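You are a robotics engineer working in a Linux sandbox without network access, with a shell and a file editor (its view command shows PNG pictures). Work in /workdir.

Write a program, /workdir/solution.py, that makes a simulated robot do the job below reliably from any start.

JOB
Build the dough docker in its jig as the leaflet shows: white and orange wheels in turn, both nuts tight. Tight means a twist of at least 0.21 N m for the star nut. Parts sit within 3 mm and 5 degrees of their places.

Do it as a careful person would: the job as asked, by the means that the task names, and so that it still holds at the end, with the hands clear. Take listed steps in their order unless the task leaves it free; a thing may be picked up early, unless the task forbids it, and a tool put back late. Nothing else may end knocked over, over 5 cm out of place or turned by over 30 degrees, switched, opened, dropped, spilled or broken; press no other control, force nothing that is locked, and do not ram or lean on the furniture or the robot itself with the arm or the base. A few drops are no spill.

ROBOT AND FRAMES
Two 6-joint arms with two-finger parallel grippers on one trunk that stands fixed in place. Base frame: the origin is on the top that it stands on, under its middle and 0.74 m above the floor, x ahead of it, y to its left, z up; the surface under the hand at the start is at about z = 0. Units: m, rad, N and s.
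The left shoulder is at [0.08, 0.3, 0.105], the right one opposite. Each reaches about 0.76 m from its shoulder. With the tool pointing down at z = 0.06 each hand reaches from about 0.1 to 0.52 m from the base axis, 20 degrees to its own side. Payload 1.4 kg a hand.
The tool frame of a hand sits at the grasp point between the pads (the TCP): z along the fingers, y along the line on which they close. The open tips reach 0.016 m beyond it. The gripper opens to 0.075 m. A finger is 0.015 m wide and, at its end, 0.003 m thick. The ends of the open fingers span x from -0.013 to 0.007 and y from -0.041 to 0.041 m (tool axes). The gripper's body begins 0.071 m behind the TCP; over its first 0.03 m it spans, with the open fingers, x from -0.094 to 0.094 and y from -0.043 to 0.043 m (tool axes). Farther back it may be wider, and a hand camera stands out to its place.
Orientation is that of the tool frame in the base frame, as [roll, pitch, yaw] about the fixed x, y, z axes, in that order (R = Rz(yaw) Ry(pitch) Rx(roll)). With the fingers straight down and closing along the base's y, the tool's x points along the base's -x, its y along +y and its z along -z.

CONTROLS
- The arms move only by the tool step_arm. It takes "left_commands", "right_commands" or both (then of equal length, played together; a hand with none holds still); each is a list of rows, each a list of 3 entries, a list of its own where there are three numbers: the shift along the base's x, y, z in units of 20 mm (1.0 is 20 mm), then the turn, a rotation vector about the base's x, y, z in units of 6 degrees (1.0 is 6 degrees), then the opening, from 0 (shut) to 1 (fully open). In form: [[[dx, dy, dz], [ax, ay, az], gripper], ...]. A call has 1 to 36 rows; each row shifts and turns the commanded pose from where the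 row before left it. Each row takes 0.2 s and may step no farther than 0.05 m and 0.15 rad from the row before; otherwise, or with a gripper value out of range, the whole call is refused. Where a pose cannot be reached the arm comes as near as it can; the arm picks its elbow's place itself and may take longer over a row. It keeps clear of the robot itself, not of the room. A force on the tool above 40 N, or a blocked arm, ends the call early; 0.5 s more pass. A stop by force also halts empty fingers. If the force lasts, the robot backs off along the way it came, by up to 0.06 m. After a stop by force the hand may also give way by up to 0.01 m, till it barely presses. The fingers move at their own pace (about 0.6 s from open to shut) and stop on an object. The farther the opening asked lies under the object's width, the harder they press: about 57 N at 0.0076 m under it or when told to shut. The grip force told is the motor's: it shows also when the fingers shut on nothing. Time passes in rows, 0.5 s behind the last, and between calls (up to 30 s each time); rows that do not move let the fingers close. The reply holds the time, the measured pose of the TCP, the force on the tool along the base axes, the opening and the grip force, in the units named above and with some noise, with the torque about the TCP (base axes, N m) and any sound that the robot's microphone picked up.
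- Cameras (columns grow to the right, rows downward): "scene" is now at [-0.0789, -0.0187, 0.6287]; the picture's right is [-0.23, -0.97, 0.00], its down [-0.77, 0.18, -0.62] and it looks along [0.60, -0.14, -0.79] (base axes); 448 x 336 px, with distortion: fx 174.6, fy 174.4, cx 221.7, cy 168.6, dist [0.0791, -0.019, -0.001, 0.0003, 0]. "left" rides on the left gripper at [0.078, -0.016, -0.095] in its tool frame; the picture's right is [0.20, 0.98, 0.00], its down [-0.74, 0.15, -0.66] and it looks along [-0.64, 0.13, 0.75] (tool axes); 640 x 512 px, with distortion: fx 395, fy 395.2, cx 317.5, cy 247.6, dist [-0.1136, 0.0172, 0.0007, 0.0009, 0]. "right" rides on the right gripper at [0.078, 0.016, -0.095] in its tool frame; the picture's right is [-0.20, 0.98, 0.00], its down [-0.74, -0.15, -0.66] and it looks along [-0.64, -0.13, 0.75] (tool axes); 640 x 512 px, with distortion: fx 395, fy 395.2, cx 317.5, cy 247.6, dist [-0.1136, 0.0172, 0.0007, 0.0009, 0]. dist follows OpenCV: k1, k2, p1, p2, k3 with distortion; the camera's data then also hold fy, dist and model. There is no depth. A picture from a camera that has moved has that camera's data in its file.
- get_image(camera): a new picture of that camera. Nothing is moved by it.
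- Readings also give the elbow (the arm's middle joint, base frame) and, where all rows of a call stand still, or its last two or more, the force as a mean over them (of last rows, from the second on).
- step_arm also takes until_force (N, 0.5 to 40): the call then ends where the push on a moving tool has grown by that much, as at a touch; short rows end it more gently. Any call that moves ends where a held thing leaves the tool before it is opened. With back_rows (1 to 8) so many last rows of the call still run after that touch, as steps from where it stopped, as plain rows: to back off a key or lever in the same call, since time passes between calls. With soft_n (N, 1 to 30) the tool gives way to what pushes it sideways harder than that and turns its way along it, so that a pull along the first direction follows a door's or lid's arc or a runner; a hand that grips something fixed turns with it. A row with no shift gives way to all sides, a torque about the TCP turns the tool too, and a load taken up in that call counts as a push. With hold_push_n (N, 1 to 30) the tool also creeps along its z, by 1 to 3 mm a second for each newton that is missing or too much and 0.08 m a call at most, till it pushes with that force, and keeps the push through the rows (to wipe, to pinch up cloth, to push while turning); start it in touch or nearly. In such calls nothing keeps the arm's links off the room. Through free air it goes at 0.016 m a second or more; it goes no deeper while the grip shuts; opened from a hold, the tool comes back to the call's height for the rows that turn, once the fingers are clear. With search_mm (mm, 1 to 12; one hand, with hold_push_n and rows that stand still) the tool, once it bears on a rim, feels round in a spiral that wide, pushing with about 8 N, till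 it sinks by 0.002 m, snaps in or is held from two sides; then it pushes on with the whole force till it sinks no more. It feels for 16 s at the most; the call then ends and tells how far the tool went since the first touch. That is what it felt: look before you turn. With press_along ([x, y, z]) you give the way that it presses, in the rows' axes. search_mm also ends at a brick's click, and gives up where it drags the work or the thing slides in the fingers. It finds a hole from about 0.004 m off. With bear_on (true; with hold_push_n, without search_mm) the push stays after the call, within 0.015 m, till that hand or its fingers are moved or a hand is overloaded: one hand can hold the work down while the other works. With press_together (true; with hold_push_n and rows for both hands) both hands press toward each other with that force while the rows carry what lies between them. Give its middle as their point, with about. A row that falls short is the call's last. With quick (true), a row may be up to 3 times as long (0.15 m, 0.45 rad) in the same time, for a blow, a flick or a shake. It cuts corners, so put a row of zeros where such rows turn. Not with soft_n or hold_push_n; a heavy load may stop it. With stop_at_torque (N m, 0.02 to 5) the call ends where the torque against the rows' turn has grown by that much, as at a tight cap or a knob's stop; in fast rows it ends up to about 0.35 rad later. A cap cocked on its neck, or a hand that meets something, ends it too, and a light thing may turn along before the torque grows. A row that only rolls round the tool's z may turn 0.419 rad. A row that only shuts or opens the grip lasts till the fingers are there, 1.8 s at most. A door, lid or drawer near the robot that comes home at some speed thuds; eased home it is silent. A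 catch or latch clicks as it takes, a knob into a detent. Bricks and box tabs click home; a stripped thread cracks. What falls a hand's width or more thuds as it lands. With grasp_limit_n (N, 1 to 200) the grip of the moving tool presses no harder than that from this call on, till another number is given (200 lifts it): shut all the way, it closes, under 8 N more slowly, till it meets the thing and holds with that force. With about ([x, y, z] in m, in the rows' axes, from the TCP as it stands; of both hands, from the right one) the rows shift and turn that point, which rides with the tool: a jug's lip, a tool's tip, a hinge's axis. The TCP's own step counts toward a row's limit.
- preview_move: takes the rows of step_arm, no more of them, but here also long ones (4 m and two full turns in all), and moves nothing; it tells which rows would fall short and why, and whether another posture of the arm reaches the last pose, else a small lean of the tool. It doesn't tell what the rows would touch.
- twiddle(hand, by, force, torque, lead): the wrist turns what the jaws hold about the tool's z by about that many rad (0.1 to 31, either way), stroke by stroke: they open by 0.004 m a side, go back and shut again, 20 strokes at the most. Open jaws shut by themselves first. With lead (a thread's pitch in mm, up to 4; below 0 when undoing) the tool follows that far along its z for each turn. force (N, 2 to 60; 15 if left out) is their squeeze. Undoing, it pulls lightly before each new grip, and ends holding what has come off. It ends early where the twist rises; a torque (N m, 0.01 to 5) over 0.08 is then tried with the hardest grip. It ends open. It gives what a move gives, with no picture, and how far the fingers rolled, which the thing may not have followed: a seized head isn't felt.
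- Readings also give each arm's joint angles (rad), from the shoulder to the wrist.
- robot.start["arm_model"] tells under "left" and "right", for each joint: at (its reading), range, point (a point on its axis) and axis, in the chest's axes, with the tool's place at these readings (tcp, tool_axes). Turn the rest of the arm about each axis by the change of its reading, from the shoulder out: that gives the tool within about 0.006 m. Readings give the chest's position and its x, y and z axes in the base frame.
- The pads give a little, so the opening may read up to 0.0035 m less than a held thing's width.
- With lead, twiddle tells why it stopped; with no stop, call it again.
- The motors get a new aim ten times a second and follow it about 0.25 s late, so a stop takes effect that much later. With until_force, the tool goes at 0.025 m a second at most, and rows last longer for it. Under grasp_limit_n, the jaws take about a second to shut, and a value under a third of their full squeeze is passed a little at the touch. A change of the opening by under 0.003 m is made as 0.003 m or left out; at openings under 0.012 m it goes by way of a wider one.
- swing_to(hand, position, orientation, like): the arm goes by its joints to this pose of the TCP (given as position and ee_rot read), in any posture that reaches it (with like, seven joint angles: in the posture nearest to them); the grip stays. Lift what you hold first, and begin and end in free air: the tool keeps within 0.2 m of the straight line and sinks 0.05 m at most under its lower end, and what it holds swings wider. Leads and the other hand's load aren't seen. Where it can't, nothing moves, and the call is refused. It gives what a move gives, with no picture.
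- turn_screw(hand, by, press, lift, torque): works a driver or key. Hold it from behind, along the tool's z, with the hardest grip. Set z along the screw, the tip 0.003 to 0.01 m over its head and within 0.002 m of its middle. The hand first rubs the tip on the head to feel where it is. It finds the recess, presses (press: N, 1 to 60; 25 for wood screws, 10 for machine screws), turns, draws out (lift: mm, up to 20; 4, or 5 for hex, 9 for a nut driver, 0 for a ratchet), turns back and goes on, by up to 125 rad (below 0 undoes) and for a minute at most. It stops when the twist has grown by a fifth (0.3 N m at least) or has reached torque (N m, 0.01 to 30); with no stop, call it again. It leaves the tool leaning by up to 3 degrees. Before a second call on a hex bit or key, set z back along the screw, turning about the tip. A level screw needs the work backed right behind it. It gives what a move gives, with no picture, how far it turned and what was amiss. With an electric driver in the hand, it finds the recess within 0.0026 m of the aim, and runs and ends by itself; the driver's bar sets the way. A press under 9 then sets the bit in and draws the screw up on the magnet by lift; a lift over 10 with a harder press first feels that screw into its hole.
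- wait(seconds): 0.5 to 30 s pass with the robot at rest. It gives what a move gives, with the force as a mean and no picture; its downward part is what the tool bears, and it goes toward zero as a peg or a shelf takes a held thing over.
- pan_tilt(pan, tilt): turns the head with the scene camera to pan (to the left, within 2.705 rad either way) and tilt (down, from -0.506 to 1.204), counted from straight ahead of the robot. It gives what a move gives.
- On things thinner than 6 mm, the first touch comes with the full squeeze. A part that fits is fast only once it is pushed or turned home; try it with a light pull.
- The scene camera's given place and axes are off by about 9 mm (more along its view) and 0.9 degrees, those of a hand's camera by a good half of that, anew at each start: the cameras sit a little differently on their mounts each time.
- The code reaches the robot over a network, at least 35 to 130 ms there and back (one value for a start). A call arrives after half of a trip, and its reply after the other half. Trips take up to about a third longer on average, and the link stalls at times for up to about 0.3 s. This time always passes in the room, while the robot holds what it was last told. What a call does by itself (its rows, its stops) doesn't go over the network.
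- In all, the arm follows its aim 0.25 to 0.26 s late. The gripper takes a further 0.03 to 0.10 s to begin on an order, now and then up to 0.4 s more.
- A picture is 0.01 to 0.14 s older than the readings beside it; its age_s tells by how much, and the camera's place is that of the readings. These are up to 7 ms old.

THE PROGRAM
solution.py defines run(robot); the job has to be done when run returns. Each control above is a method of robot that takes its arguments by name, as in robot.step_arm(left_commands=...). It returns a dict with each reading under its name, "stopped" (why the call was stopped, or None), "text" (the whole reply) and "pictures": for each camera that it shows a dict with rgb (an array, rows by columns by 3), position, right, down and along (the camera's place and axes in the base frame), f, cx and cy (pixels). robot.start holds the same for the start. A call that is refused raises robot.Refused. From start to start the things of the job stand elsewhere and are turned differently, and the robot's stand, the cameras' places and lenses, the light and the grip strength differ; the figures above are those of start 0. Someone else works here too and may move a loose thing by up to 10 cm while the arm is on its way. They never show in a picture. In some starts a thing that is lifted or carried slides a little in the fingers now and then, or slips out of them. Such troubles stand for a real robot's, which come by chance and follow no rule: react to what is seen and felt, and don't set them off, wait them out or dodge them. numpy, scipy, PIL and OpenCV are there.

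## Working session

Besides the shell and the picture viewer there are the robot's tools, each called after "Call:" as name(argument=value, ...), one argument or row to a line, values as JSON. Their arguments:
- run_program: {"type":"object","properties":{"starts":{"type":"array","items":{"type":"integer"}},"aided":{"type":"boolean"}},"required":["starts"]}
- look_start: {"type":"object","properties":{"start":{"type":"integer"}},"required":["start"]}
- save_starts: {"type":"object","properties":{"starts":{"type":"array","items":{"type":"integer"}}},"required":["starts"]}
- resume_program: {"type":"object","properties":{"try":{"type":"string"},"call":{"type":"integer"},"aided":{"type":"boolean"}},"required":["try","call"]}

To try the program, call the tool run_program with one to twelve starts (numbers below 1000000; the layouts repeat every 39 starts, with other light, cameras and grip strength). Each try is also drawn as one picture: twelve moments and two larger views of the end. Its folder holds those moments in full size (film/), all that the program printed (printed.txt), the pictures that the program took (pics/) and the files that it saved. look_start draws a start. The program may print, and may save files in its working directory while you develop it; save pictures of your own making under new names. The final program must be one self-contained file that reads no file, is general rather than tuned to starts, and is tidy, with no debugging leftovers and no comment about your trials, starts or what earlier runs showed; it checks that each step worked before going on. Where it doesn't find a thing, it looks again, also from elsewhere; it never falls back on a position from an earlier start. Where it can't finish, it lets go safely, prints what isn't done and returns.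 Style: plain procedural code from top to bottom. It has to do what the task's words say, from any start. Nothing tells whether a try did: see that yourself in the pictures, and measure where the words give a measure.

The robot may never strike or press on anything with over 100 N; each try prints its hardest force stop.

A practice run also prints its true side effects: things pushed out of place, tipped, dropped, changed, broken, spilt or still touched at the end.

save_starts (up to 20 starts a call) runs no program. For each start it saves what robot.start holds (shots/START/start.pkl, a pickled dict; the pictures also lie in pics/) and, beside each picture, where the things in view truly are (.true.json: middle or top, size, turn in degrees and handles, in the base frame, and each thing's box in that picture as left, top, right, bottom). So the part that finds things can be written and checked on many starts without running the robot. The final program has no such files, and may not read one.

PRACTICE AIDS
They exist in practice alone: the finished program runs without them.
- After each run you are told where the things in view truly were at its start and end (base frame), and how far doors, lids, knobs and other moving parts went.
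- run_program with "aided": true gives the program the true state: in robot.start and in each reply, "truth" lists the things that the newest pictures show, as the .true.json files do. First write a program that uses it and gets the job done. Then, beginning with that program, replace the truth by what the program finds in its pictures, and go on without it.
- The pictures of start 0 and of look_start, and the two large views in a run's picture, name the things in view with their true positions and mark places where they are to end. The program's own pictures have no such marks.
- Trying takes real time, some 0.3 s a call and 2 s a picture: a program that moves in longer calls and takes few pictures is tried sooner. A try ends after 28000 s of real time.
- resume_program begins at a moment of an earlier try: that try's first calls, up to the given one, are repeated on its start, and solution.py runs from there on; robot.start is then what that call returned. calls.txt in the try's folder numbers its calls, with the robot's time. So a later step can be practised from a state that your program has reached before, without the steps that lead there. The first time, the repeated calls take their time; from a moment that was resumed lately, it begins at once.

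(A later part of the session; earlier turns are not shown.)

```bash
cd /workdir && cat src/i_take.py src/j_seat.py src/k_nut.py src/l_run.py
```

```text
# ---------------------------------------------------------------- taking parts

def fit_thread(view, bolt, radius):
    """A standing bolt's pose, from the bright thread at its tip."""
    model, blockers = SHAPES["thread"], in_the_way(view, [bolt])
    where = search(view, model, bolt["pose"], radius, [0], None, blockers)
    spread = np.diag([0.0004, 0.0004, 0.0007, radius / 0.15, radius / 0.15, 0.001])
    fit = None if where is None else refine(view, model, where, bolt["pose"], spread, blockers, 2.5)
    return fit if fit and fit["score"] > 0.5 else None


def locate(view, thing, radius=0.012):
    """Finds a loose thing anew, near its known place."""
    kind = thing["kind"]
    if kind == "bolt":
        fit = fit_thread(view, thing, radius)
    else:
        fit = fit_near(view, kind, thing["colour"], thing["pose"], radius, np.arange(-12, 13, 4) * DEG,
                       standing(0.0015, 0.02 if kind == "handle" else 0.008), in_the_way(view, [thing]))
    print("located", kind, fit and (round(float(fit["score"]), 2), mm(thing["pose"], fit["pose"])))  # DEV
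    if fit:
        thing["pose"] = fit["pose"]
    return fit is not None


def upright(thing, height):
    """A thing's pose, set level without moving the point at this height on its axis."""
    point = apply(thing["pose"], height * Z)
    return pose(point - height * Z, turn(Z, heading(thing["pose"])))


def holding(hand):
    """Whether the jaws still have their part."""
    arm = ARM[hand]
    if arm["held"] is not None and arm["width"] < 0.5 * GRIPS[arm["held"]["kind"]]["width"]:
        print("The", arm["held"]["kind"], "has slipped out of the fingers.")
        arm["held"] = None
    return arm["held"] is not None


def held_pose(hand):
    return tool_pose(hand) @ ARM[hand]["held"]["in hand"]


def carrying(hand, where):
    """The tool pose that has the held part at this pose."""
    return where @ inverse(ARM[hand]["held"]["in hand"])


def locate_in_hand(view):
    """Finds how the held part lies between the fingers, where it may have slid or swung."""
    if not holding(view["hand"]):
        return False
    thing = ARM[view["hand"]]["held"]
    model, blockers, expected = SHAPES[thing["kind"]], in_the_way(view, [thing]), view["tool"] @ thing["in hand"]
    pads = inverse(thing["in hand"]) @ pose(TIP)
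    fits = []
    for doubt, swing, sink in [(1, 0, 0)] + [(3, swing, sink) for swing in (0, -6, 6, -12, 12) for sink in (0, 0.003, 0.006)]:
        spread = effect_of_nudge(np.eye(4), pads) * [0.002 * doubt, 0.0005, 0.002 * doubt, 0.012, 0.05 * doubt, 0.012]
        start = raised(expected @ pads @ pose(rotation=turn(Y, swing * DEG)) @ inverse(pads), -sink)
        if doubt > 1:
            start = search(view, model, start, 0.008, np.arange(-8, 9, 4) * DEG, thing["colour"], blockers)
        fit = None if start is None else refine(view, model, start, expected, np.c_[spread, 0.1 * np.eye(6)[5]], blockers, 5)
        fits.append((fit["score"] + 0.04 * (doubt == 1), fit["pose"]) if fit else (0, None))
        if fits[0][0] > 0.8:
            break
    score, where = max(fits, key=lambda fit: fit[0])
    print("in hand %.2f %.2f" % (fits[0][0], score), where is not None and mm(expected, where))  # DEV
    if score > 0.4:
        thing["in hand"] = inverse(view["tool"]) @ where
    return score > 0.4


def use_only(robot, hand):
    """Gets the other arm out of the way."""
    return all(park(robot, other) for other in WORLD["hands"] if other != hand)


def lift_height(thing):
    """How far a thing goes straight up or down at its place on the table or in the rack."""
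    return {"bolt": 0.03, "handle": 0.06}.get(thing["kind"], 0.025)


def take(robot, hand, thing, hold):
    """Picks a thing up with the hand at this pose on it. False if it is not there or does not come along."""
    kind, arm, height = thing["kind"], ARM[hand], apply(hold, TIP)[2]
    if not use_only(robot, hand):
        return False
    set_grip(robot, hand, opening(kind, hold))
    goal = upright(thing, height) @ hold
    for _ in range(3):
        expected, hover = goal, hover_height(thing, goal)
        if not travel(robot, hand, backward(hand, raised(goal, hover))) or not locate(look(robot, hand), thing):
            return False
        goal = upright(thing, height) @ hold
        if np.linalg.norm(goal[:3, 3] - expected[:3, 3]) < 0.005:
            break
    there = slide(robot, hand, raised(goal, hover - 0.004), free=True) and slide(robot, hand, raised(goal, 0.002), free=True)
    if there:
        settle(robot, hand, goal, TIP, (1.2, 1.2, 0.7), 4)
    print("at grip", mm(goal, tool_pose(hand)))  # DEV
    if not there or abs(set_grip(robot, hand, 0) + 0.001 - GRIPS[kind]["width"]) > 0.004:
        set_grip(robot, hand, opening(kind, hold))
        slide(robot, hand, raised(goal, hover))
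        return False
    thing["in hand"] = inverse(tool_pose(hand)) @ thing["pose"]
    thing["in hand"][1, 3] -= apply(thing["in hand"], height * Z)[1]
    arm["held"] = thing
    slide(robot, hand, raised(goal, lift_height(thing)))
    IN_RACK[:] = [slot for slot in IN_RACK if slot["slot"] is not thing.get("slot")]
    return locate_in_hand(look(robot, hand))


def let_go(robot, hand, where, top=0.0):
    """Opens the jaws and lifts them over the part, which is then at this pose, and over the height `top`."""
    thing = ARM[hand]["held"]
    set_grip(robot, hand, opening(thing["kind"], inverse(thing["in hand"])))
    ARM[hand]["held"], thing["pose"] = None, where
    tool = tool_pose(hand)
    slide(robot, hand, raised(tool, max(hover_height(thing, tool), top + 0.016 - apply(tool, TIP)[2])), free=True)


def put_down(robot, hand, where):
    """Sets the held part on the table or back in the rack."""
    thing = ARM[hand]["held"]
    if travel(robot, hand, backward(hand, carrying(hand, raised(where, lift_height(thing))))) and holding(hand):
        slide(robot, hand, carrying(hand, raised(where, -0.001)), 0.004)
        let_go(robot, hand, where)
        if "slot" in thing:
            IN_RACK.append({key: thing[key] for key in ("kind", "colour", "slot")})
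        return True
    return False


def move_aside(robot, thing):
    """Moves a flat part that lies awkwardly to a spot where it can be taken well."""
    cost, hand, hold = choose_any_grip(thing)
    spot = choose_spot(hand, thing, hold) if np.isfinite(cost) else None
    print("move aside", thing["kind"], thing["pose"][:2, 3], cost, hand, spot is not None and spot[:2, 3])  # DEV
    return spot is not None and take(robot, hand, thing, hold) and put_down(robot, hand, spot)


# ---------------------------------------------------------------- putting parts in their places

BOLT_TIP = 0.15 * Z
NUT_CATCHES = 0.0077  # how far over its seat a nut sinks onto the thread


def seat_bolt(robot, hand, seat):
    """Leans the bolt so that a corner of its head dips into the pocket, slides that corner home and rights the bolt."""
    bolt, pocket = ARM[hand]["held"], seat
    corner = -np.sign(bolt["in hand"][0, :3] + 0.3 * bolt["in hand"][1, :3]) * [1, 1, 0] / np.sqrt(2)

    def leaning(shift, height, lean):
        return carrying(hand, pocket @ pose(shift * corner + height * Z, rotmat(lean * DEG * np.cross(Z, corner))))

    for start in (-0.0035, -0.0055, -0.002, -0.0075):
        slide(robot, hand, leaning(start, 0.016, 6), 0.004, free=True)
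        view = look(robot, hand)
        if not locate_in_hand(view):
            return False
        spread = np.diag([0.001] * 3 + [0.004] * 3)
        jig = refine(view, SHAPES["jig"], WORLD["jig"], WORLD["jig"], spread, in_the_way(view, ["jig"]), 5)
        if jig and jig["score"] > 0.6:
            pocket = pose(apply(jig["pose"] @ inverse(WORLD["jig"]), seat[:3, 3]), seat[:3, :3])
        print("pocket", jig and jig["score"], mm(seat, pocket))  # DEV
        settle(robot, hand, leaning(start, 0.0105, 6), bolt["in hand"][:3, 3], (0.7, 0.7, 1), 3)
        slide(robot, hand, leaning(start, 0.004, 6), 0.002)
        slide(robot, hand, leaning(0.004, 0.003, 6), 0.001)
        slide(robot, hand, leaning(0, -0.002, 0), 0.0015)
        if not holding(hand):
            return False
        print("bolt in", mm(pocket, held_pose(hand)), feel(hand))  # DEV
        if held_pose(hand)[2, 3] < pocket[2, 3] + 0.004:
            return True
        slide(robot, hand, raised(tool_pose(hand), 0.006), 0.003)
    return False


def sight_line(view, bolt, radius):
    """A list of the camera's place and the direction in which it sees a bolt's tip; empty if it does not."""
    fit, eye = fit_thread(view, bolt, radius), view["camera"][:3, 3]
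    ray = fit and apply(fit["pose"], BOLT_TIP) - eye
    return [(eye, ray / np.linalg.norm(ray))] if fit else []


def meeting_point(lines, guess, spread):
    """The point nearest to lines of sight and to a guess, which is good to `spread` along x, y and z."""
    normal, pull = np.diag(np.array(spread) ** -2.0), np.zeros(3)
    for eye, ray in lines:
        across = (np.eye(3) - np.outer(ray, ray)) / 0.0004 ** 2
        normal, pull = normal + across, pull + across @ (eye - guess)
    return guess + np.linalg.solve(normal, pull)


def bolts_for(kind, seat):
    """The seated bolts that pass through a part at this seat."""
    reach = 0.035 if kind == "side arm" else 0.015
    return [bolt for bolt in seated("bolt") if np.linalg.norm(bolt["seat"][:2, 3] - seat[:2, 3]) < reach]


def on_tips(seat, tips):
    """The seat, lifted to the tips of its bolts and shifted and turned to where they are."""
    span = (tips[0] - tips[-1]) @ seat[:3, :3]
    return pose(tips.mean(0), seat[:3, :3] @ turn(Z, np.arctan(span[1] / (span[0] + 1e-9))))


def thread_on(robot, hand, seat, drop):
    """Sets a part on the tips of its bolts and takes it down them, to `drop` above its seat.

    The camera tells least about the distance to a tip, so further tries aim nearer and farther.
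    """
    thing = ARM[hand]["held"]
    bolts = bolts_for(thing["kind"], seat)
    tips = np.array([apply(bolt["pose"], BOLT_TIP) for bolt in bolts])
    for attempt, farther in enumerate((0, 0.002, -0.002, 0.004, -0.004)):
        slide(robot, hand, carrying(hand, raised(on_tips(seat, tips), 0.015)), 0.004, free=True)
        view = look(robot, hand)
        if not locate_in_hand(view):
            return False
        spread = (0.003, 0.003, 0.0003) if attempt else (0.001, 0.001, 0.001)
        shifts = [meeting_point(lines, tip, spread) - tip
                  for bolt, tip in zip(bolts, tips) for lines in [sight_line(view, bolt, 0.008)] if lines]
        print("tips", np.array(shifts) * 1000)  # DEV
        tips = tips + (shifts or 0)
        entry = pose(farther * turn(Z, azimuth_of(view["tool"])) @ X) @ on_tips(seat, tips)
        slide(robot, hand, carrying(hand, raised(entry, 0.005)), 0.003, free=True)
        settle(robot, hand, carrying(hand, raised(entry, 0.003)), thing["in hand"][:3, 3], (0.6, 0.6, 1.2), 4)
        print("over", mm(entry, held_pose(hand)), aim_error(robot, hand, bolts))  # DEV
        slide(robot, hand, carrying(hand, raised(entry, -0.007)), 0.002)
        if not holding(hand):
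            return False
        print("entered", mm(entry, held_pose(hand)), feel(hand))  # DEV
        if held_pose(hand)[2, 3] < entry[2, 3] - 0.0038:
            if thing["kind"] != "nut":
                slide(robot, hand, carrying(hand, raised(seat, drop)), 0.005)
            return holding(hand)
        slide(robot, hand, raised(tool_pose(hand), 0.008), 0.003)
    return False


def mount_part(robot, hand, seat):
    """Carries the held part to its seat and lets go of it there."""
    thing, choice = ARM[hand]["held"], choose_turn(hand, seat)
    if choice is None:
        return
    kind, (seat, drop) = thing["kind"], choice
    if travel(robot, hand, backward(hand, carrying(hand, raised(seat, entry_height(kind, seat) + 0.016)))):
        if seat_bolt(robot, hand, seat) if kind == "bolt" else thread_on(robot, hand, seat, drop):
            let_go(robot, hand, raised(seat, NUT_CATCHES * (kind == "nut")), BOLT_TOP)


def views_of_stack(robot, hand, points, count):
    """Yields pictures of these points from different sides."""
    options, rays = postures_seeing(hand, points, 0.17, 0.27, 0.02), []
    if len(options):
        lines = points.mean(0) - (forward(hand, options) @ mount(hand))[:, :3, 3]
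        lines /= np.linalg.norm(lines, axis=1)[:, None]
    for _ in range(count * (len(options) > 0)):
        alike = np.max([np.abs(lines[:, 2] + 0.7)] + [np.abs(lines @ ray) for ray in rays], axis=0)
        best = (alike + 0.08 * np.linalg.norm(options - joints(hand), axis=1)).argmin()
        rays.append(lines[best])
        if travel(robot, hand, options[best]):
            yield look(robot, hand)


def inspect(robot, hand, thing, seat):
    """Whether a part is seen at its seat. It also finds where the bolts' tips now are."""
    kind, seen = thing["kind"], False
    bolts = seated("bolt") + [thing] * (kind == "bolt")
    thing["pose"] = spun(seat, (heading(thing["pose"]) - heading(seat)) * (kind in ("wheel", "nut")))
    tips = [apply(bolt.get("seat", seat), BOLT_TIP) for bolt in bolts]
    points = np.vstack(tips + [apply(seat, box((-0.025, 0.025), (-0.025, 0.025), [0.015 if kind != "bolt" else 0.14]))])
    lines = [[] for _ in bolts]
    for number, view in enumerate(views_of_stack(robot, hand, points, 4)):
        for bolt, own in zip(bolts, lines):
            own += sight_line(view, bolt, 0.01)
        if kind == "bolt":
            miss = meeting_point(lines[-1], tips[-1], (0.01, 0.01, 0.01)) - tips[-1]
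            seen = len(lines[-1]) > 1 and abs(miss[2]) < 0.004 and np.linalg.norm(miss) < 0.008
            print("inspect bolt", len(lines[-1]), miss * 1000)  # DEV
        else:
            yaws = np.array(LOOKS[kind][2] if kind in ("wheel", "nut") else (-3, 0, 3)) * DEG
            fit = fit_near(view, kind, thing["colour"], thing["pose"], 0.005, yaws, standing(0.002, 0.03),
                           in_the_way(view, [thing]))
            print("inspect", kind, fit and (round(float(fit["score"]), 2), mm(seat, fit["pose"])))  # DEV
            if fit and (np.abs(fit["pose"][:3, 3] - seat[:3, 3]) < [0.005, 0.005, 0.003]).all():
                thing["pose"], seen = fit["pose"], True
        if seen and number > 0:
            break
    for bolt, own, tip in zip(bolts, lines, tips):
        lean = (meeting_point(own, tip, (0.004, 0.004, 0.002)) - tip) / BOLT_TIP[2]
        print("lean", len(own), lean * 150)  # DEV
        bolt["pose"] = pose(tip - BOLT_TIP, rotmat(np.cross(Z, lean)) @ bolt.get("seat", seat)[:3, :3])
    return seen


# ---------------------------------------------------------------- tightening the nuts
# The wrist cannot point straight down at this height, so the tilted hand swings round the bolt.

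STROKE, PITCH = 120 * DEG, 0.00125
TIGHT = 0.37  # N m over the wrist's own friction


def plan_strokes(nut):
    """The hand, its pose on the nut and the azimuth from which a stroke goes best."""
    azimuths, options = np.arange(36) * 10 * DEG, []
    for hand in WORLD["hands"]:
        for hold in holds_of([0], (22, 18, 26, 30), GRIPS["nut"]["spots"])[0]:
            tools = pose(nut["seat"][:3, 3], turn(Z, azimuths)) @ hold
            margin, room = columns(hand, tools, np.array([[0, NUT_CATCHES, 0.035]]), opening("nut"), [nut])
            cost = strain(margin.min(1), np.minimum(room.min(1) + 0.005, 0.008))
            cost = np.max([np.roll(cost, i) for i in range(13)], axis=0)
            options.append((cost.min() + 0.02 * len(options), hand, hold, azimuths[cost.argmin()]))
    return min(options, key=lambda option: option[0])


def swing(robot, hand, hold, start, end, centre, sink=0.0):
    """Swings the hand round the vertical through a point. It gives the twist that is then felt, clockwise."""
    share = np.linspace(0, 1, int(abs(end - start) / 0.14) + 2)[1:]
    poses = pose(centre - np.outer(share, sink * Z), turn(Z, start + share * (end - start)))
    follow(robot, hand, backward(hand, poses @ hold))
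    return ARM[hand]["reply"][hand + "_moment"][2]


def tighten(robot, nut, height):
    """Runs a nut down from this height over its seat with a grip that slips, then twists it tight with a firm one."""
    cost, hand, hold, first = plan_strokes(nut)
    centre, last = nut["seat"][:3, 3] + height * Z, first - STROKE
    print("strokes", cost, hand, first / DEG, np.arcsin(hold[2, 0]) / -DEG)  # DEV
    if not np.isfinite(cost) or not use_only(robot, hand):
        return False
    set_grip(robot, hand, 0.044)
    start = pose(centre, turn(Z, first)) @ hold
    if not travel(robot, hand, backward(hand, raised(start, 0.035 - height))) or not slide(robot, hand, start):
        return False
    stops = np.linspace(first, last, 5)
    friction = np.mean([swing(robot, hand, hold, a, b, centre) for a, b in zip(stops, stops[1:])])
    azimuth, flat, stiff, tight = last, heading(nut["pose"]) + 30 * DEG, height == 0, False
    for _ in range(40):
        if stiff:
            nut["pose"][:3, 3] = centre
            fit = fit_near(look(robot, hand), "nut", "black", nut["pose"], 0.005, np.arange(0, 60, 10) * DEG,
                           standing(0.002, 0.02), [])
            print("nut", fit and (fit["score"], mm(nut["seat"], fit["pose"])))  # DEV
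            flat = heading(fit["pose"]) + 30 * DEG if fit else flat
        aligned = first - (first - flat + 1e-6) % (60 * DEG)
        swing(robot, hand, hold, azimuth, aligned, centre)
        if set_grip(robot, hand, 0, 200 if stiff else 14) < 0.02:
            break
        if stiff:
            for azimuth in np.arange(aligned, last, -4 * DEG)[1:]:
                twist = swing(robot, hand, hold, azimuth + 4 * DEG, azimuth, centre) - friction
                print("  firm %.0f %.2f" % (azimuth / DEG, twist), ARM[hand]["width"])  # DEV
                tight = twist > TIGHT
                if tight:
                    break
        else:
            azimuth, twist = last, swing(robot, hand, hold, aligned, last, centre, 0.0015) - friction
            print("stroke %.2f" % twist, "%.2f" % friction, ARM[hand]["width"], ARM[hand]["reply"][hand + "_finger_force"])  # DEV
        set_grip(robot, hand, 0.044)
        if tight:
            break
        centre[2] = max(centre[2] - PITCH * (aligned - azimuth) / (2 * np.pi), nut["seat"][2, 3])
        flat, stiff = azimuth, twist > 0.12
    set_grip(robot, hand, 0.044)
    slide(robot, hand, raised(tool_pose(hand), 0.035))
    return tight and inspect(robot, hand, nut, nut["seat"])


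# ---------------------------------------------------------------- the job

AWKWARD = 15  # a flat part that costs more than this to take is first moved aside


def put_back(robot):
    for hand in HANDS:
        if holding(hand):
            put_down(robot, hand, ARM[hand]["held"]["pose"])


def clear_way(robot):
    """Moves aside the parts that would be hard to take once the docker stands in the jig."""
    for kind, colour in KINDS:
        for thing in loose(kind, colour):
            if cost_beside_stack(thing) > AWKWARD and not move_aside(robot, thing):
                put_back(robot)


def add_part(robot, step, attempt):
    """Takes a part, puts it in its seat and looks whether it is there."""
    kind, colour, seat = *step[:2], seat_of(step)
    for may_move in (True, False):
        options = [(*choose_grip(thing, seat, attempt), thing) for thing in loose(kind, colour)]
        cost, hand, hold, thing = min(options, key=lambda option: option[0], default=(np.inf, None, None, None))
        if not may_move or cost < 2 * AWKWARD or thing is None or "slot" in thing:
            break
        if not move_aside(robot, thing):
            put_back(robot)
    print("STEP", kind, colour, attempt, "cost %.1f" % cost, hand, hand and (azimuth_of(hold) // DEG, np.arcsin(np.linalg.norm(hold[:2, 2])) // DEG))  # DEV
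    if not np.isfinite(cost) or not take(robot, hand, thing, hold):
        return False
    mount_part(robot, hand, seat)
    if holding(hand) or not inspect(robot, hand, thing, raised(seat, NUT_CATCHES * (kind == "nut"))):
        return False
    thing["seat"] = seat
    return True


def build(robot, first=0):
    """Gives the number of steps that are done."""
    for number, step in list(enumerate(STEPS))[first:]:
        checkpoint(number)  # DEV
        for attempt in range(5):
            if add_part(robot, step, attempt):
                break
            put_back(robot)
            if any(map(holding, HANDS)):
                return number
            look_around(robot, 0.07 * attempt)
        else:
            return number
        if step[0] == "nut":
            nut = min(seated("nut"), key=lambda nut: np.linalg.norm(nut["seat"] - seat_of(step)))
            checkpoint(number)  # DEV
            if not tighten(robot, nut, NUT_CATCHES):
                return number
    return len(STEPS)


def run(robot):
    survey(robot)
    vs_truth(); show_cal()  # DEV
    clear_way(robot)
    done = build(robot)
    if done == len(STEPS):
        print(tighten(robot, min(seated("nut"), key=lambda nut: np.linalg.norm(nut["seat"] - seat_of(STEPS[-2]))), 0))
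    for hand in WORLD["hands"]:
        park(robot, hand)
    say("done", done)  # DEV
```

```bash
cd /workdir && cat dev/h.py dev/mk.sh dev/see.sh dev/ed.py dev/zoom.py; cat dev/ld.py
```

```text
# ======== dev harness
import pickle,time,traceback,builtins,sys,os
np.set_printoptions(precision=2,suppress=True,linewidth=200)
DEV={'calls':0,'truth':{},'pics':[],'t':0.,'out':open('log.txt','w'),'stops':0}
def print(*a,**k): builtins.print('[%d %.0fs]'%(DEV['calls'],DEV['t']),*a,file=DEV['out'],flush=True,**k)
say=builtins.print
class Proxy:
    def __init__(s,r): s.r=r; s.start=r.start; s.Refused=r.Refused
    def __getattr__(s,n):
        def call(**k):
            DEV['calls']+=1
            r=getattr(s.r,n)(**k)
            DEV['t']=r.get('time_s',DEV['t']); DEV['last']=r
            if r.get('truth'): DEV['truth']=r['truth']
            for line in r['text'].split('\n'):
                if any(w in line.lower() for w in('sound','heard','thud','click','slip','left the','crack')): print('!!',line[:200])
            if r.get('stopped'): print('!! stopped',r['stopped'])
            return r
        return call
_make_view=make_view
def make_view(hand,picture):
    v=_make_view(hand,picture); v['fits']=[]
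    DEV['pics'].append(dict(call=DEV['calls'],hand=hand,pic=dict(picture),slack=v['slack'],width=v['width'],truth=DEV['truth'],fits=v['fits'],errors=ERRORS[hand].copy(),tag=DEV.get('tag',''))); return v
_refine=refine
def refine(view,model,*a,**k):
    f=_refine(view,model,*a,**k)
    if f and 'fits' in view: view['fits'].append(f.get('debug'))
    return f
def light(v): return {k:x for k,x in v.items() if k not in('colours','tones','image','edge maps','fits')}
def checkpoint(extra=None):
    arm={h:{k:(x if k!='reply' else {a:b for a,b in x.items() if a!='pictures'}) for k,x in dict(a,errors=ERRORS[h]).items()} for h,a in ARM.items()}
    WORLD["rack"]=IN_RACK; pickle.dump((arm,WORLD,[light(v) for v in VIEWS],DEV['calls'],extra),open('ck_%d.pkl'%DEV['calls'],'wb')); print('checkpoint')
def restore(path):
    arm,w,vs,DEV['calls'],extra=pickle.load(open(path,'rb'))
    for h in HANDS: ARM[h].clear(); ARM[h].update(arm[h]); e=ARM[h].pop('errors'); ERRORS[h][:]=0; ERRORS[h][:len(e)]=e
    WORLD.update(w); IN_RACK[:]=w.get("rack",[]); VIEWS[:]=vs; return extra
def dump():
    for p in DEV['pics']:
        s=1.5; im=cv2.resize(np.asarray(p['pic']['rgb']),None,fx=s,fy=s,interpolation=cv2.INTER_CUBIC)
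        for f in p.pop('fits')[-12:]:
            if f is None: continue
            for u,n,d,c,e in zip(*f):
                x,y=((u+0.5)*s-0.5).round().astype(int)
                if 0<=x<im.shape[1] and 0<=y<im.shape[0]: im[y,x]=(0,255,0) if abs(d)<0.7 and c>0.4 else (255,0,0) if c>0.4 else (255,255,0)
        im=np.ascontiguousarray(im[::-1,::-1,::-1]); cv2.putText(im,'%d %s %s'%(p['call'],p['hand'][0],p['tag']),(5,im.shape[0]-8),0,0.8,(255,255,255),2)
        cv2.imwrite('v_%04d.jpg'%p['call'],im,[1,93,cv2.IMWRITE_JPEG_SAMPLING_FACTOR,cv2.IMWRITE_JPEG_SAMPLING_FACTOR_444])
    if DEV.get('keep',True): pickle.dump(DEV['pics'],open('log.pkl','wb'))
def mm(t,o): return difference(t,o)*np.r_[[1000]*3,[1/DEG]*3]
def show_cal():
    sd=np.sqrt(np.diag(np.linalg.inv(WORLD['normal'])))
    for i,h in enumerate(HANDS):
        e=ERRORS[h]; s=sd[30*i:30*i+30].reshape(5,6); print(h,'off',e[0]/DEG,s[0]/DEG,'flex',e[1]/DEG,'bl',e[2]/DEG,'mount',e[3,:3]*1000,s[3,:3]*1000,e[3,3:]/DEG,'foot',e[4,:3]*1000,e[4,3:5]/DEG)
    print('jig',WORLD['jig'][:2,3]*1000,heading(WORLD['jig'])/DEG,np.array([s['surprise'] for v in VIEWS for s in v['sightings'] if s['anchor']!='table']).round())
def vs_truth():
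    T={}
    for p in DEV['pics']:
        for t in p['truth'] or []: T[tuple(t['centre'])]=t
    if not T: return
    C=np.array(list(T))
    for k in WORLD['things']:
        c=apply(k['pose'],SHAPES[k['kind']]['middle']); i=np.linalg.norm(C-c,axis=1).argmin(); print('   ',k['kind'],k['colour'],C[i]*1000,(c-C[i])*1000)
job=run
def main(robot): job(robot)
def run(robot):
    t=time.time()
    try: main(Proxy(robot))
    except Exception: e=traceback.format_exc(); print(e); say(e[-600:])
    checkpoint(); dump(); say('calls',DEV['calls'],'sim %.0f real %.0f cpu %.0f'%(DEV['t'],time.time()-t,time.process_time()))
LAGS=[]
_play=play
def play(robot,hand,commands):
    m0=ARM[hand]['motors'].copy(); ok=_play(robot,hand,commands)
    if ok: LAGS.append((DEV['calls'],hand,m0,np.array(commands),backward(hand,read_pose(ARM[hand]['reply'],hand),as_read=True),np.r_[ARM[hand]['reply'][hand+'_contact_force'],ARM[hand]['reply'][hand+'_moment']]))
    return ok
_dump=dump
def dump(): _dump(); pickle.dump(LAGS,open('lags.pkl','wb'))
def truth(name): return [(np.array(t['centre'])*1000,t['yaw'],t['tilt']) for t in DEV['truth'] or [] if name in t['name']]
def things(kind): return [t for t in WORLD['things'] if t['kind']==kind]
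def feel(h): r=ARM[h]['reply']; return np.r_[r[h+'_contact_force'],r[h+'_moment']]
def aim_error(robot,h,bolts):
    if not robot.start.get('truth') and not DEV['truth']: return ''
    look(robot,h); p=held_pose(h); k=ARM[h]['held']['kind']; c=apply(p,SHAPES[k]['middle'])
    T=[t for t in DEV['truth'] or [] if k in t['name']]; B=[t for t in DEV['truth'] or [] if 'long bolt' in t['name']]
    if not T or not B: return 'no truth'
    t=min(T,key=lambda t:np.linalg.norm(t['centre']-c)); off=(c-p[:3,3])[:2]
    B=[min(B,key=lambda t:np.linalg.norm(t['centre'][:2]-b['seat'][:2,3])) for b in bolts]
    e=(np.array(t['centre'][:2])-off-np.mean([b['centre'][:2] for b in B],0))@turn(Z,azimuth_of(tool_pose(h)))[:2,:2]
    return 'true along/across',e*1000,'z',(t['centre'][2]-c[2])*1000//0.1/10
#!/bin/bash
cd /workdir; cat src/*.py dev/h.py dev/$1.py > solution.py; python3 -m py_compile solution.py && wc -l solution.py
#!/bin/bash
# see.sh [cols scale from to]: log and montage of the newest run
cd /workdir; R=${RUN:-$(ls -d runs/[0-9]* | tail -1)}; cut -c1-250 $R/log.txt | tail -${N:-60}
F=$(ls $R/v_*.jpg 2>/dev/null | awk -v a=${3:-0} -v b=${4:-99999} '{n=substr($0,length($0)-7,4)+0; if(n>=a&&n<=b)print}' | tail -${M:-12})
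[ -n "$F" ] && python3 dev/mont.py dev/m.png ${1:-3} ${2:-0.66} 0 $F
def sub(f,a,b,n=1):
    f='/workdir/'+f; s=open(f).read(); assert s.count(a)>=1,(f,a); s=s.replace(a,b) if n==0 else s.replace(a,b,n); open(f,'w').write(s)
def cut(f,a,b,new):
    f='/workdir/'+f; s=open(f).read(); i=s.index(a); j=s.index(b,i) if b else len(s); open(f,'w').write(s[:i]+new+s[j:])
import sys,cv2,numpy as np,glob
# zoom.py cols x y w h scale calls... (coordinates in the 960x768 overlays of the newest run or $RUN)
import os
R=os.environ.get('RUN') or sorted(glob.glob('runs/[0-9]*'))[-1]; c,x,y,w,h=map(int,sys.argv[1:6]); s=float(sys.argv[6]); ims=[]
for n in sys.argv[7:]:
    im=cv2.resize(cv2.imread('%s/v_%04d.jpg'%(R,int(n)))[y:y+h,x:x+w],None,fx=s,fy=s,interpolation=cv2.INTER_CUBIC); cv2.putText(im,n,(3,16),0,.6,(0,255,255),2); ims.append(im)
while len(ims)%c: ims.append(0*ims[0])
cv2.imwrite('dev/m.png',np.vstack([np.hstack(ims[i:i+c]) for i in range(0,len(ims),c)]))
import sys,pickle,time,glob
for f in sorted(glob.glob('/workdir/src/*.py')): exec(compile(open(f).read(),f,'exec'))
np.set_printoptions(precision=2,suppress=True,linewidth=200)
def views(run):
    V=[]
    for h in HANDS: ARM[h].pop('table',None); ERRORS[h][:]=0
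    for l in pickle.load(open(f'/workdir/runs/{run}/log.pkl','rb')):
        a=ARM[l['hand']]; a['slack']=l['slack']; a['width']=l['width']; v=make_view(l['hand'],l['pic']); v['log']=l; V.append(v)
    return V
def wr(n,im): cv2.imwrite(n,np.ascontiguousarray(im[:,:,::-1]))
def grid(ims,c):
    ims=list(ims)
    while len(ims)%c: ims.append(np.zeros_like(ims[0]))
    return np.vstack([np.hstack(ims[i:i+c]) for i in range(0,len(ims),c)])
def overlay(rgb,fits,s=2):
    im=cv2.resize(rgb,None,fx=s,fy=s,interpolation=cv2.INTER_CUBIC)
    for f in fits:
        for u,n,d,c,e in zip(*f['debug']):
            p=tuple(((u+0.5)*s-0.5).round().astype(int)); cv2.circle(im,p,int(s>2),(0,255,0) if abs(d)<0.7 and c>0.4 else (255,0,0) if c>0.4 else (255,255,0),-1) if s>2 else cv2.rectangle(im,p,(p[0]+1,p[1]+1),(0,255,0) if abs(d)<0.7 and c>0.4 else (255,0,0) if c>0.4 else (255,255,0),-1)
    return im
PAL=np.array([(200,200,120),(255,255,255),(255,120,0),(0,60,255),(0,0,0),(120,50,50),(180,130,40)],np.uint8)
def plot(series,W=320,H=260,title='',xl=None,yl=None):
    """series: list of (x,y,rgb)"""
    im=np.full((H,W,3),255,np.uint8); xs=np.concatenate([np.atleast_1d(s[0]) for s in series]); ys=np.concatenate([np.atleast_1d(s[1]) for s in series])
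    xl=xl or (np.nanmin(xs),np.nanmax(xs)+1e-9); yl=yl or (np.nanmin(ys),np.nanmax(ys)+1e-9)
    P=lambda x,y:(int(35+(x-xl[0])/(xl[1]-xl[0])*(W-45)),int(H-20-(y-yl[0])/(yl[1]-yl[0])*(H-35)))
    for k,l in enumerate((xl,yl)):
        st=10**np.floor(np.log10((l[1]-l[0])/3)); st*=min((1,2,5,10),key=lambda m:abs((l[1]-l[0])/st/m-5))
        for t in np.arange(np.ceil(l[0]/st),l[1]/st+1e-9)*st:
            a,b=(P(t,yl[0]),P(t,yl[1])) if k==0 else (P(xl[0],t),P(xl[1],t)); cv2.line(im,a,b,(215,215,215)); cv2.putText(im,'%g'%round(t,6),(a[0]-8,H-5) if k==0 else (1,a[1]+4),0,0.36,(0,0,0))
    for x,y,c in series:
        for a,b in zip(np.atleast_1d(x),np.atleast_1d(y)):
            if np.isfinite(a+b): cv2.circle(im,P(a,b),2,c,-1)
    cv2.putText(im,title,(40,11),0,0.42,(0,0,0)); return im
def load_run(run,ck,keep=lambda p:True):
    arm,w,vs,_,_=pickle.load(open(f'/workdir/runs/{run}/ck_{ck}.pkl','rb')); WORLD.update(w); VIEWS[:]=vs; V=[]
    for h in HANDS: ARM[h].clear(); ARM[h].update(arm[h]); e=ARM[h].pop('errors'); ERRORS[h][:]=0; ERRORS[h][:len(e)]=e
    for p in pickle.load(open(f'/workdir/runs/{run}/log.pkl','rb')):
        if keep(p):
            a=ARM[p['hand']]; a['slack']=p['slack']; a['width']=p['width']; v=make_view(p['hand'],p['pic']); v['log']=p; V.append(v)
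    return V
def mm(t,o): return difference(t,o)*np.r_[[1000]*3,[1/DEG]*3]
def show_cal():
    sd=np.sqrt(np.diag(np.linalg.inv(WORLD['normal'])))
    for i,h in enumerate(HANDS):
        e=ERRORS[h]; s=sd[30*i:30*i+30].reshape(5,6); print(h,'off',e[0]/DEG,s[0]/DEG,'flex',e[1]/DEG,'bl',e[2]/DEG,'mount',e[3,:3]*1000,s[3,:3]*1000,e[3,3:]/DEG,'foot',e[4,:3]*1000,e[4,3:5]/DEG)
    print('jig',WORLD['jig'][:2,3]*1000,heading(WORLD['jig'])/DEG,np.array([s['surprise'] for v in VIEWS for s in v['sightings'] if s['anchor']!='table']).round())
```

Call:
run_program(
  starts=[33,34],
  aided=true,
)

```text
start 33: the program ran to its end; ended at 1793 s after 735 calls; force stops 0; side effects: none; picture: runs/022_start33/film.png
truly, at the start (base frame, m): long bolt middle [0.281, 0.175, 0.083], turned -104.0 degrees; side arm middle [0.294, 0.305, 0.004], turned -108.0 degrees; long bolt middle [0.324, 0.164, 0.083], turned -104.0 degrees; side arm middle [0.466, 0.287, 0.004], turned -98.0 degrees; pin wheel middle [0.202, 0.431, 0.011], turned -28.0 degrees; pin wheel middle [0.302, 0.571, 0.011], turned 35.0 degrees; pin wheel middle [0.139, 0.531, 0.011], turned 137.0 degrees; pin wheel middle [0.337, 0.695, 0.011], turned -36.0 degrees; pin wheel middle [0.402, 0.575, 0.011], turned -83.0 degrees; docker handle middle [0.433, 0.137, 0.078], turned -104.0 degrees; star nut middle [0.186, 0.211, 0.008], turned 149.0 degrees; star nut middle [0.23, 0.343, 0.008], turned 101.0 degrees; bolt rack middle [0.339, 0.16, 0.035], turned -104.0 degrees; thumb nut middle [0.38, -0.12, 0.007], turned -90.0 degrees; ring burr middle [0.318, -0.46, 0.012], turned -90.0 degrees; grain mill leaflet middle [0.634, -0.25, 0.133], turned -90.0 degrees
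truly, at the end (base frame, m): long bolt middle [0.315, 0.43, 0.085], turned -3.0 degrees; side arm middle [0.343, 0.43, 0.022], turned -179.0 degrees; long bolt middle [0.37, 0.43, 0.085], turned -93.0 degrees; side arm middle [0.342, 0.43, 0.141], turned -178.0 degrees; pin wheel middle [0.315, 0.43, 0.125], turned -73.0 degrees; pin wheel middle [0.315, 0.43, 0.059], turned 37.0 degrees; pin wheel middle [0.315, 0.43, 0.081], turned 108.0 degrees; pin wheel middle [0.315, 0.43, 0.103], turned -70.0 degrees; pin wheel middle [0.315, 0.43, 0.037], turned -73.0 degrees; docker handle middle [0.426, 0.43, 0.082], turned -91.0 degrees; star nut middle [0.314, 0.43, 0.153], turned -41.0 degrees; star nut middle [0.37, 0.43, 0.154], turned 51.0 degrees; ring burr middle [0.318, -0.46, 0.012], turned -90.0 degrees; spindle middle [0.415, -0.522, 0.081], turned -90.0 degrees; spindle holder middle [0.415, -0.522, 0.015], turned -90.0 degrees; sieve frame middle [0.33, -0.685, 0.02], turned -90.0 degrees
done 12
calls 735 sim 1793 real 2618 cpu 96

start 34: the program ran to its end; ended at 1602 s after 743 calls; force stops 0; side effects: none; picture: runs/022_start34/film.png
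truly, at the start (base frame, m): long bolt middle [0.291, -0.215, 0.083], turned -89.0 degrees; side arm middle [0.327, -0.081, 0.004], turned -92.0 degrees; long bolt middle [0.336, -0.214, 0.083], turned -89.0 degrees; side arm middle [0.154, -0.152, 0.004], turned 134.0 degrees; pin wheel middle [0.192, 0.016, 0.011], turned 139.0 degrees; pin wheel middle [0.207, 0.117, 0.011], turned 101.0 degrees; pin wheel middle [0.261, 0.249, 0.011], turned -100.0 degrees; pin wheel middle [0.439, 0.147, 0.011], turned -144.0 degrees; pin wheel middle [0.461, -0.061, 0.011], turned 61.0 degrees; docker handle middle [0.448, -0.213, 0.078], turned -91.0 degrees; star nut middle [0.183, 0.21, 0.008], turned 162.0 degrees; star nut middle [0.223, -0.063, 0.008], turned -142.0 degrees; bolt rack middle [0.351, -0.213, 0.035], turned -89.0 degrees; hopper middle [0.39, -0.415, 0.023], turned -90.0 degrees; burr housing middle [0.27, -0.4, 0.019], turned -90.0 degrees; bridge middle [0.48, -0.485, 0.005], turned -90.0 degrees
truly, at the end (base frame, m): long bolt middle [0.298, -0.201, 0.099], turned -81.0 degrees; side arm middle [0.326, 0.379, 0.004], turned 17.0 degrees; long bolt middle [0.357, 0.017, 0.086], turned -90.0 degrees; side arm middle [0.154, -0.152, 0.004], turned 134.0 degrees; pin wheel middle [0.192, 0.016, 0.011], turned 139.0 degrees; pin wheel middle [0.207, 0.117, 0.011], turned 101.0 degrees; pin wheel middle [0.261, 0.249, 0.011], turned -100.0 degrees; pin wheel middle [0.439, 0.147, 0.011], turned -144.0 degrees; pin wheel middle [0.461, -0.061, 0.011], turned 61.0 degrees; docker handle middle [0.448, -0.213, 0.078], turned -91.0 degrees; star nut middle [0.183, 0.21, 0.008], turned 162.0 degrees; star nut middle [0.223, -0.063, 0.008], turned -142.0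 degrees; burr housing middle [0.27, -0.4, 0.019], turned -90.0 degrees; flour bin middle [0.276, -0.505, 0.023], turned -90.0 degrees; hopper middle [0.39, -0.415, 0.023], turned -90.0 degrees; thumb nut middle [0.38, -0.52, 0.007], turned -90.0 degrees
done 0
calls 743 sim 1602 real 1162 cpu 133
```

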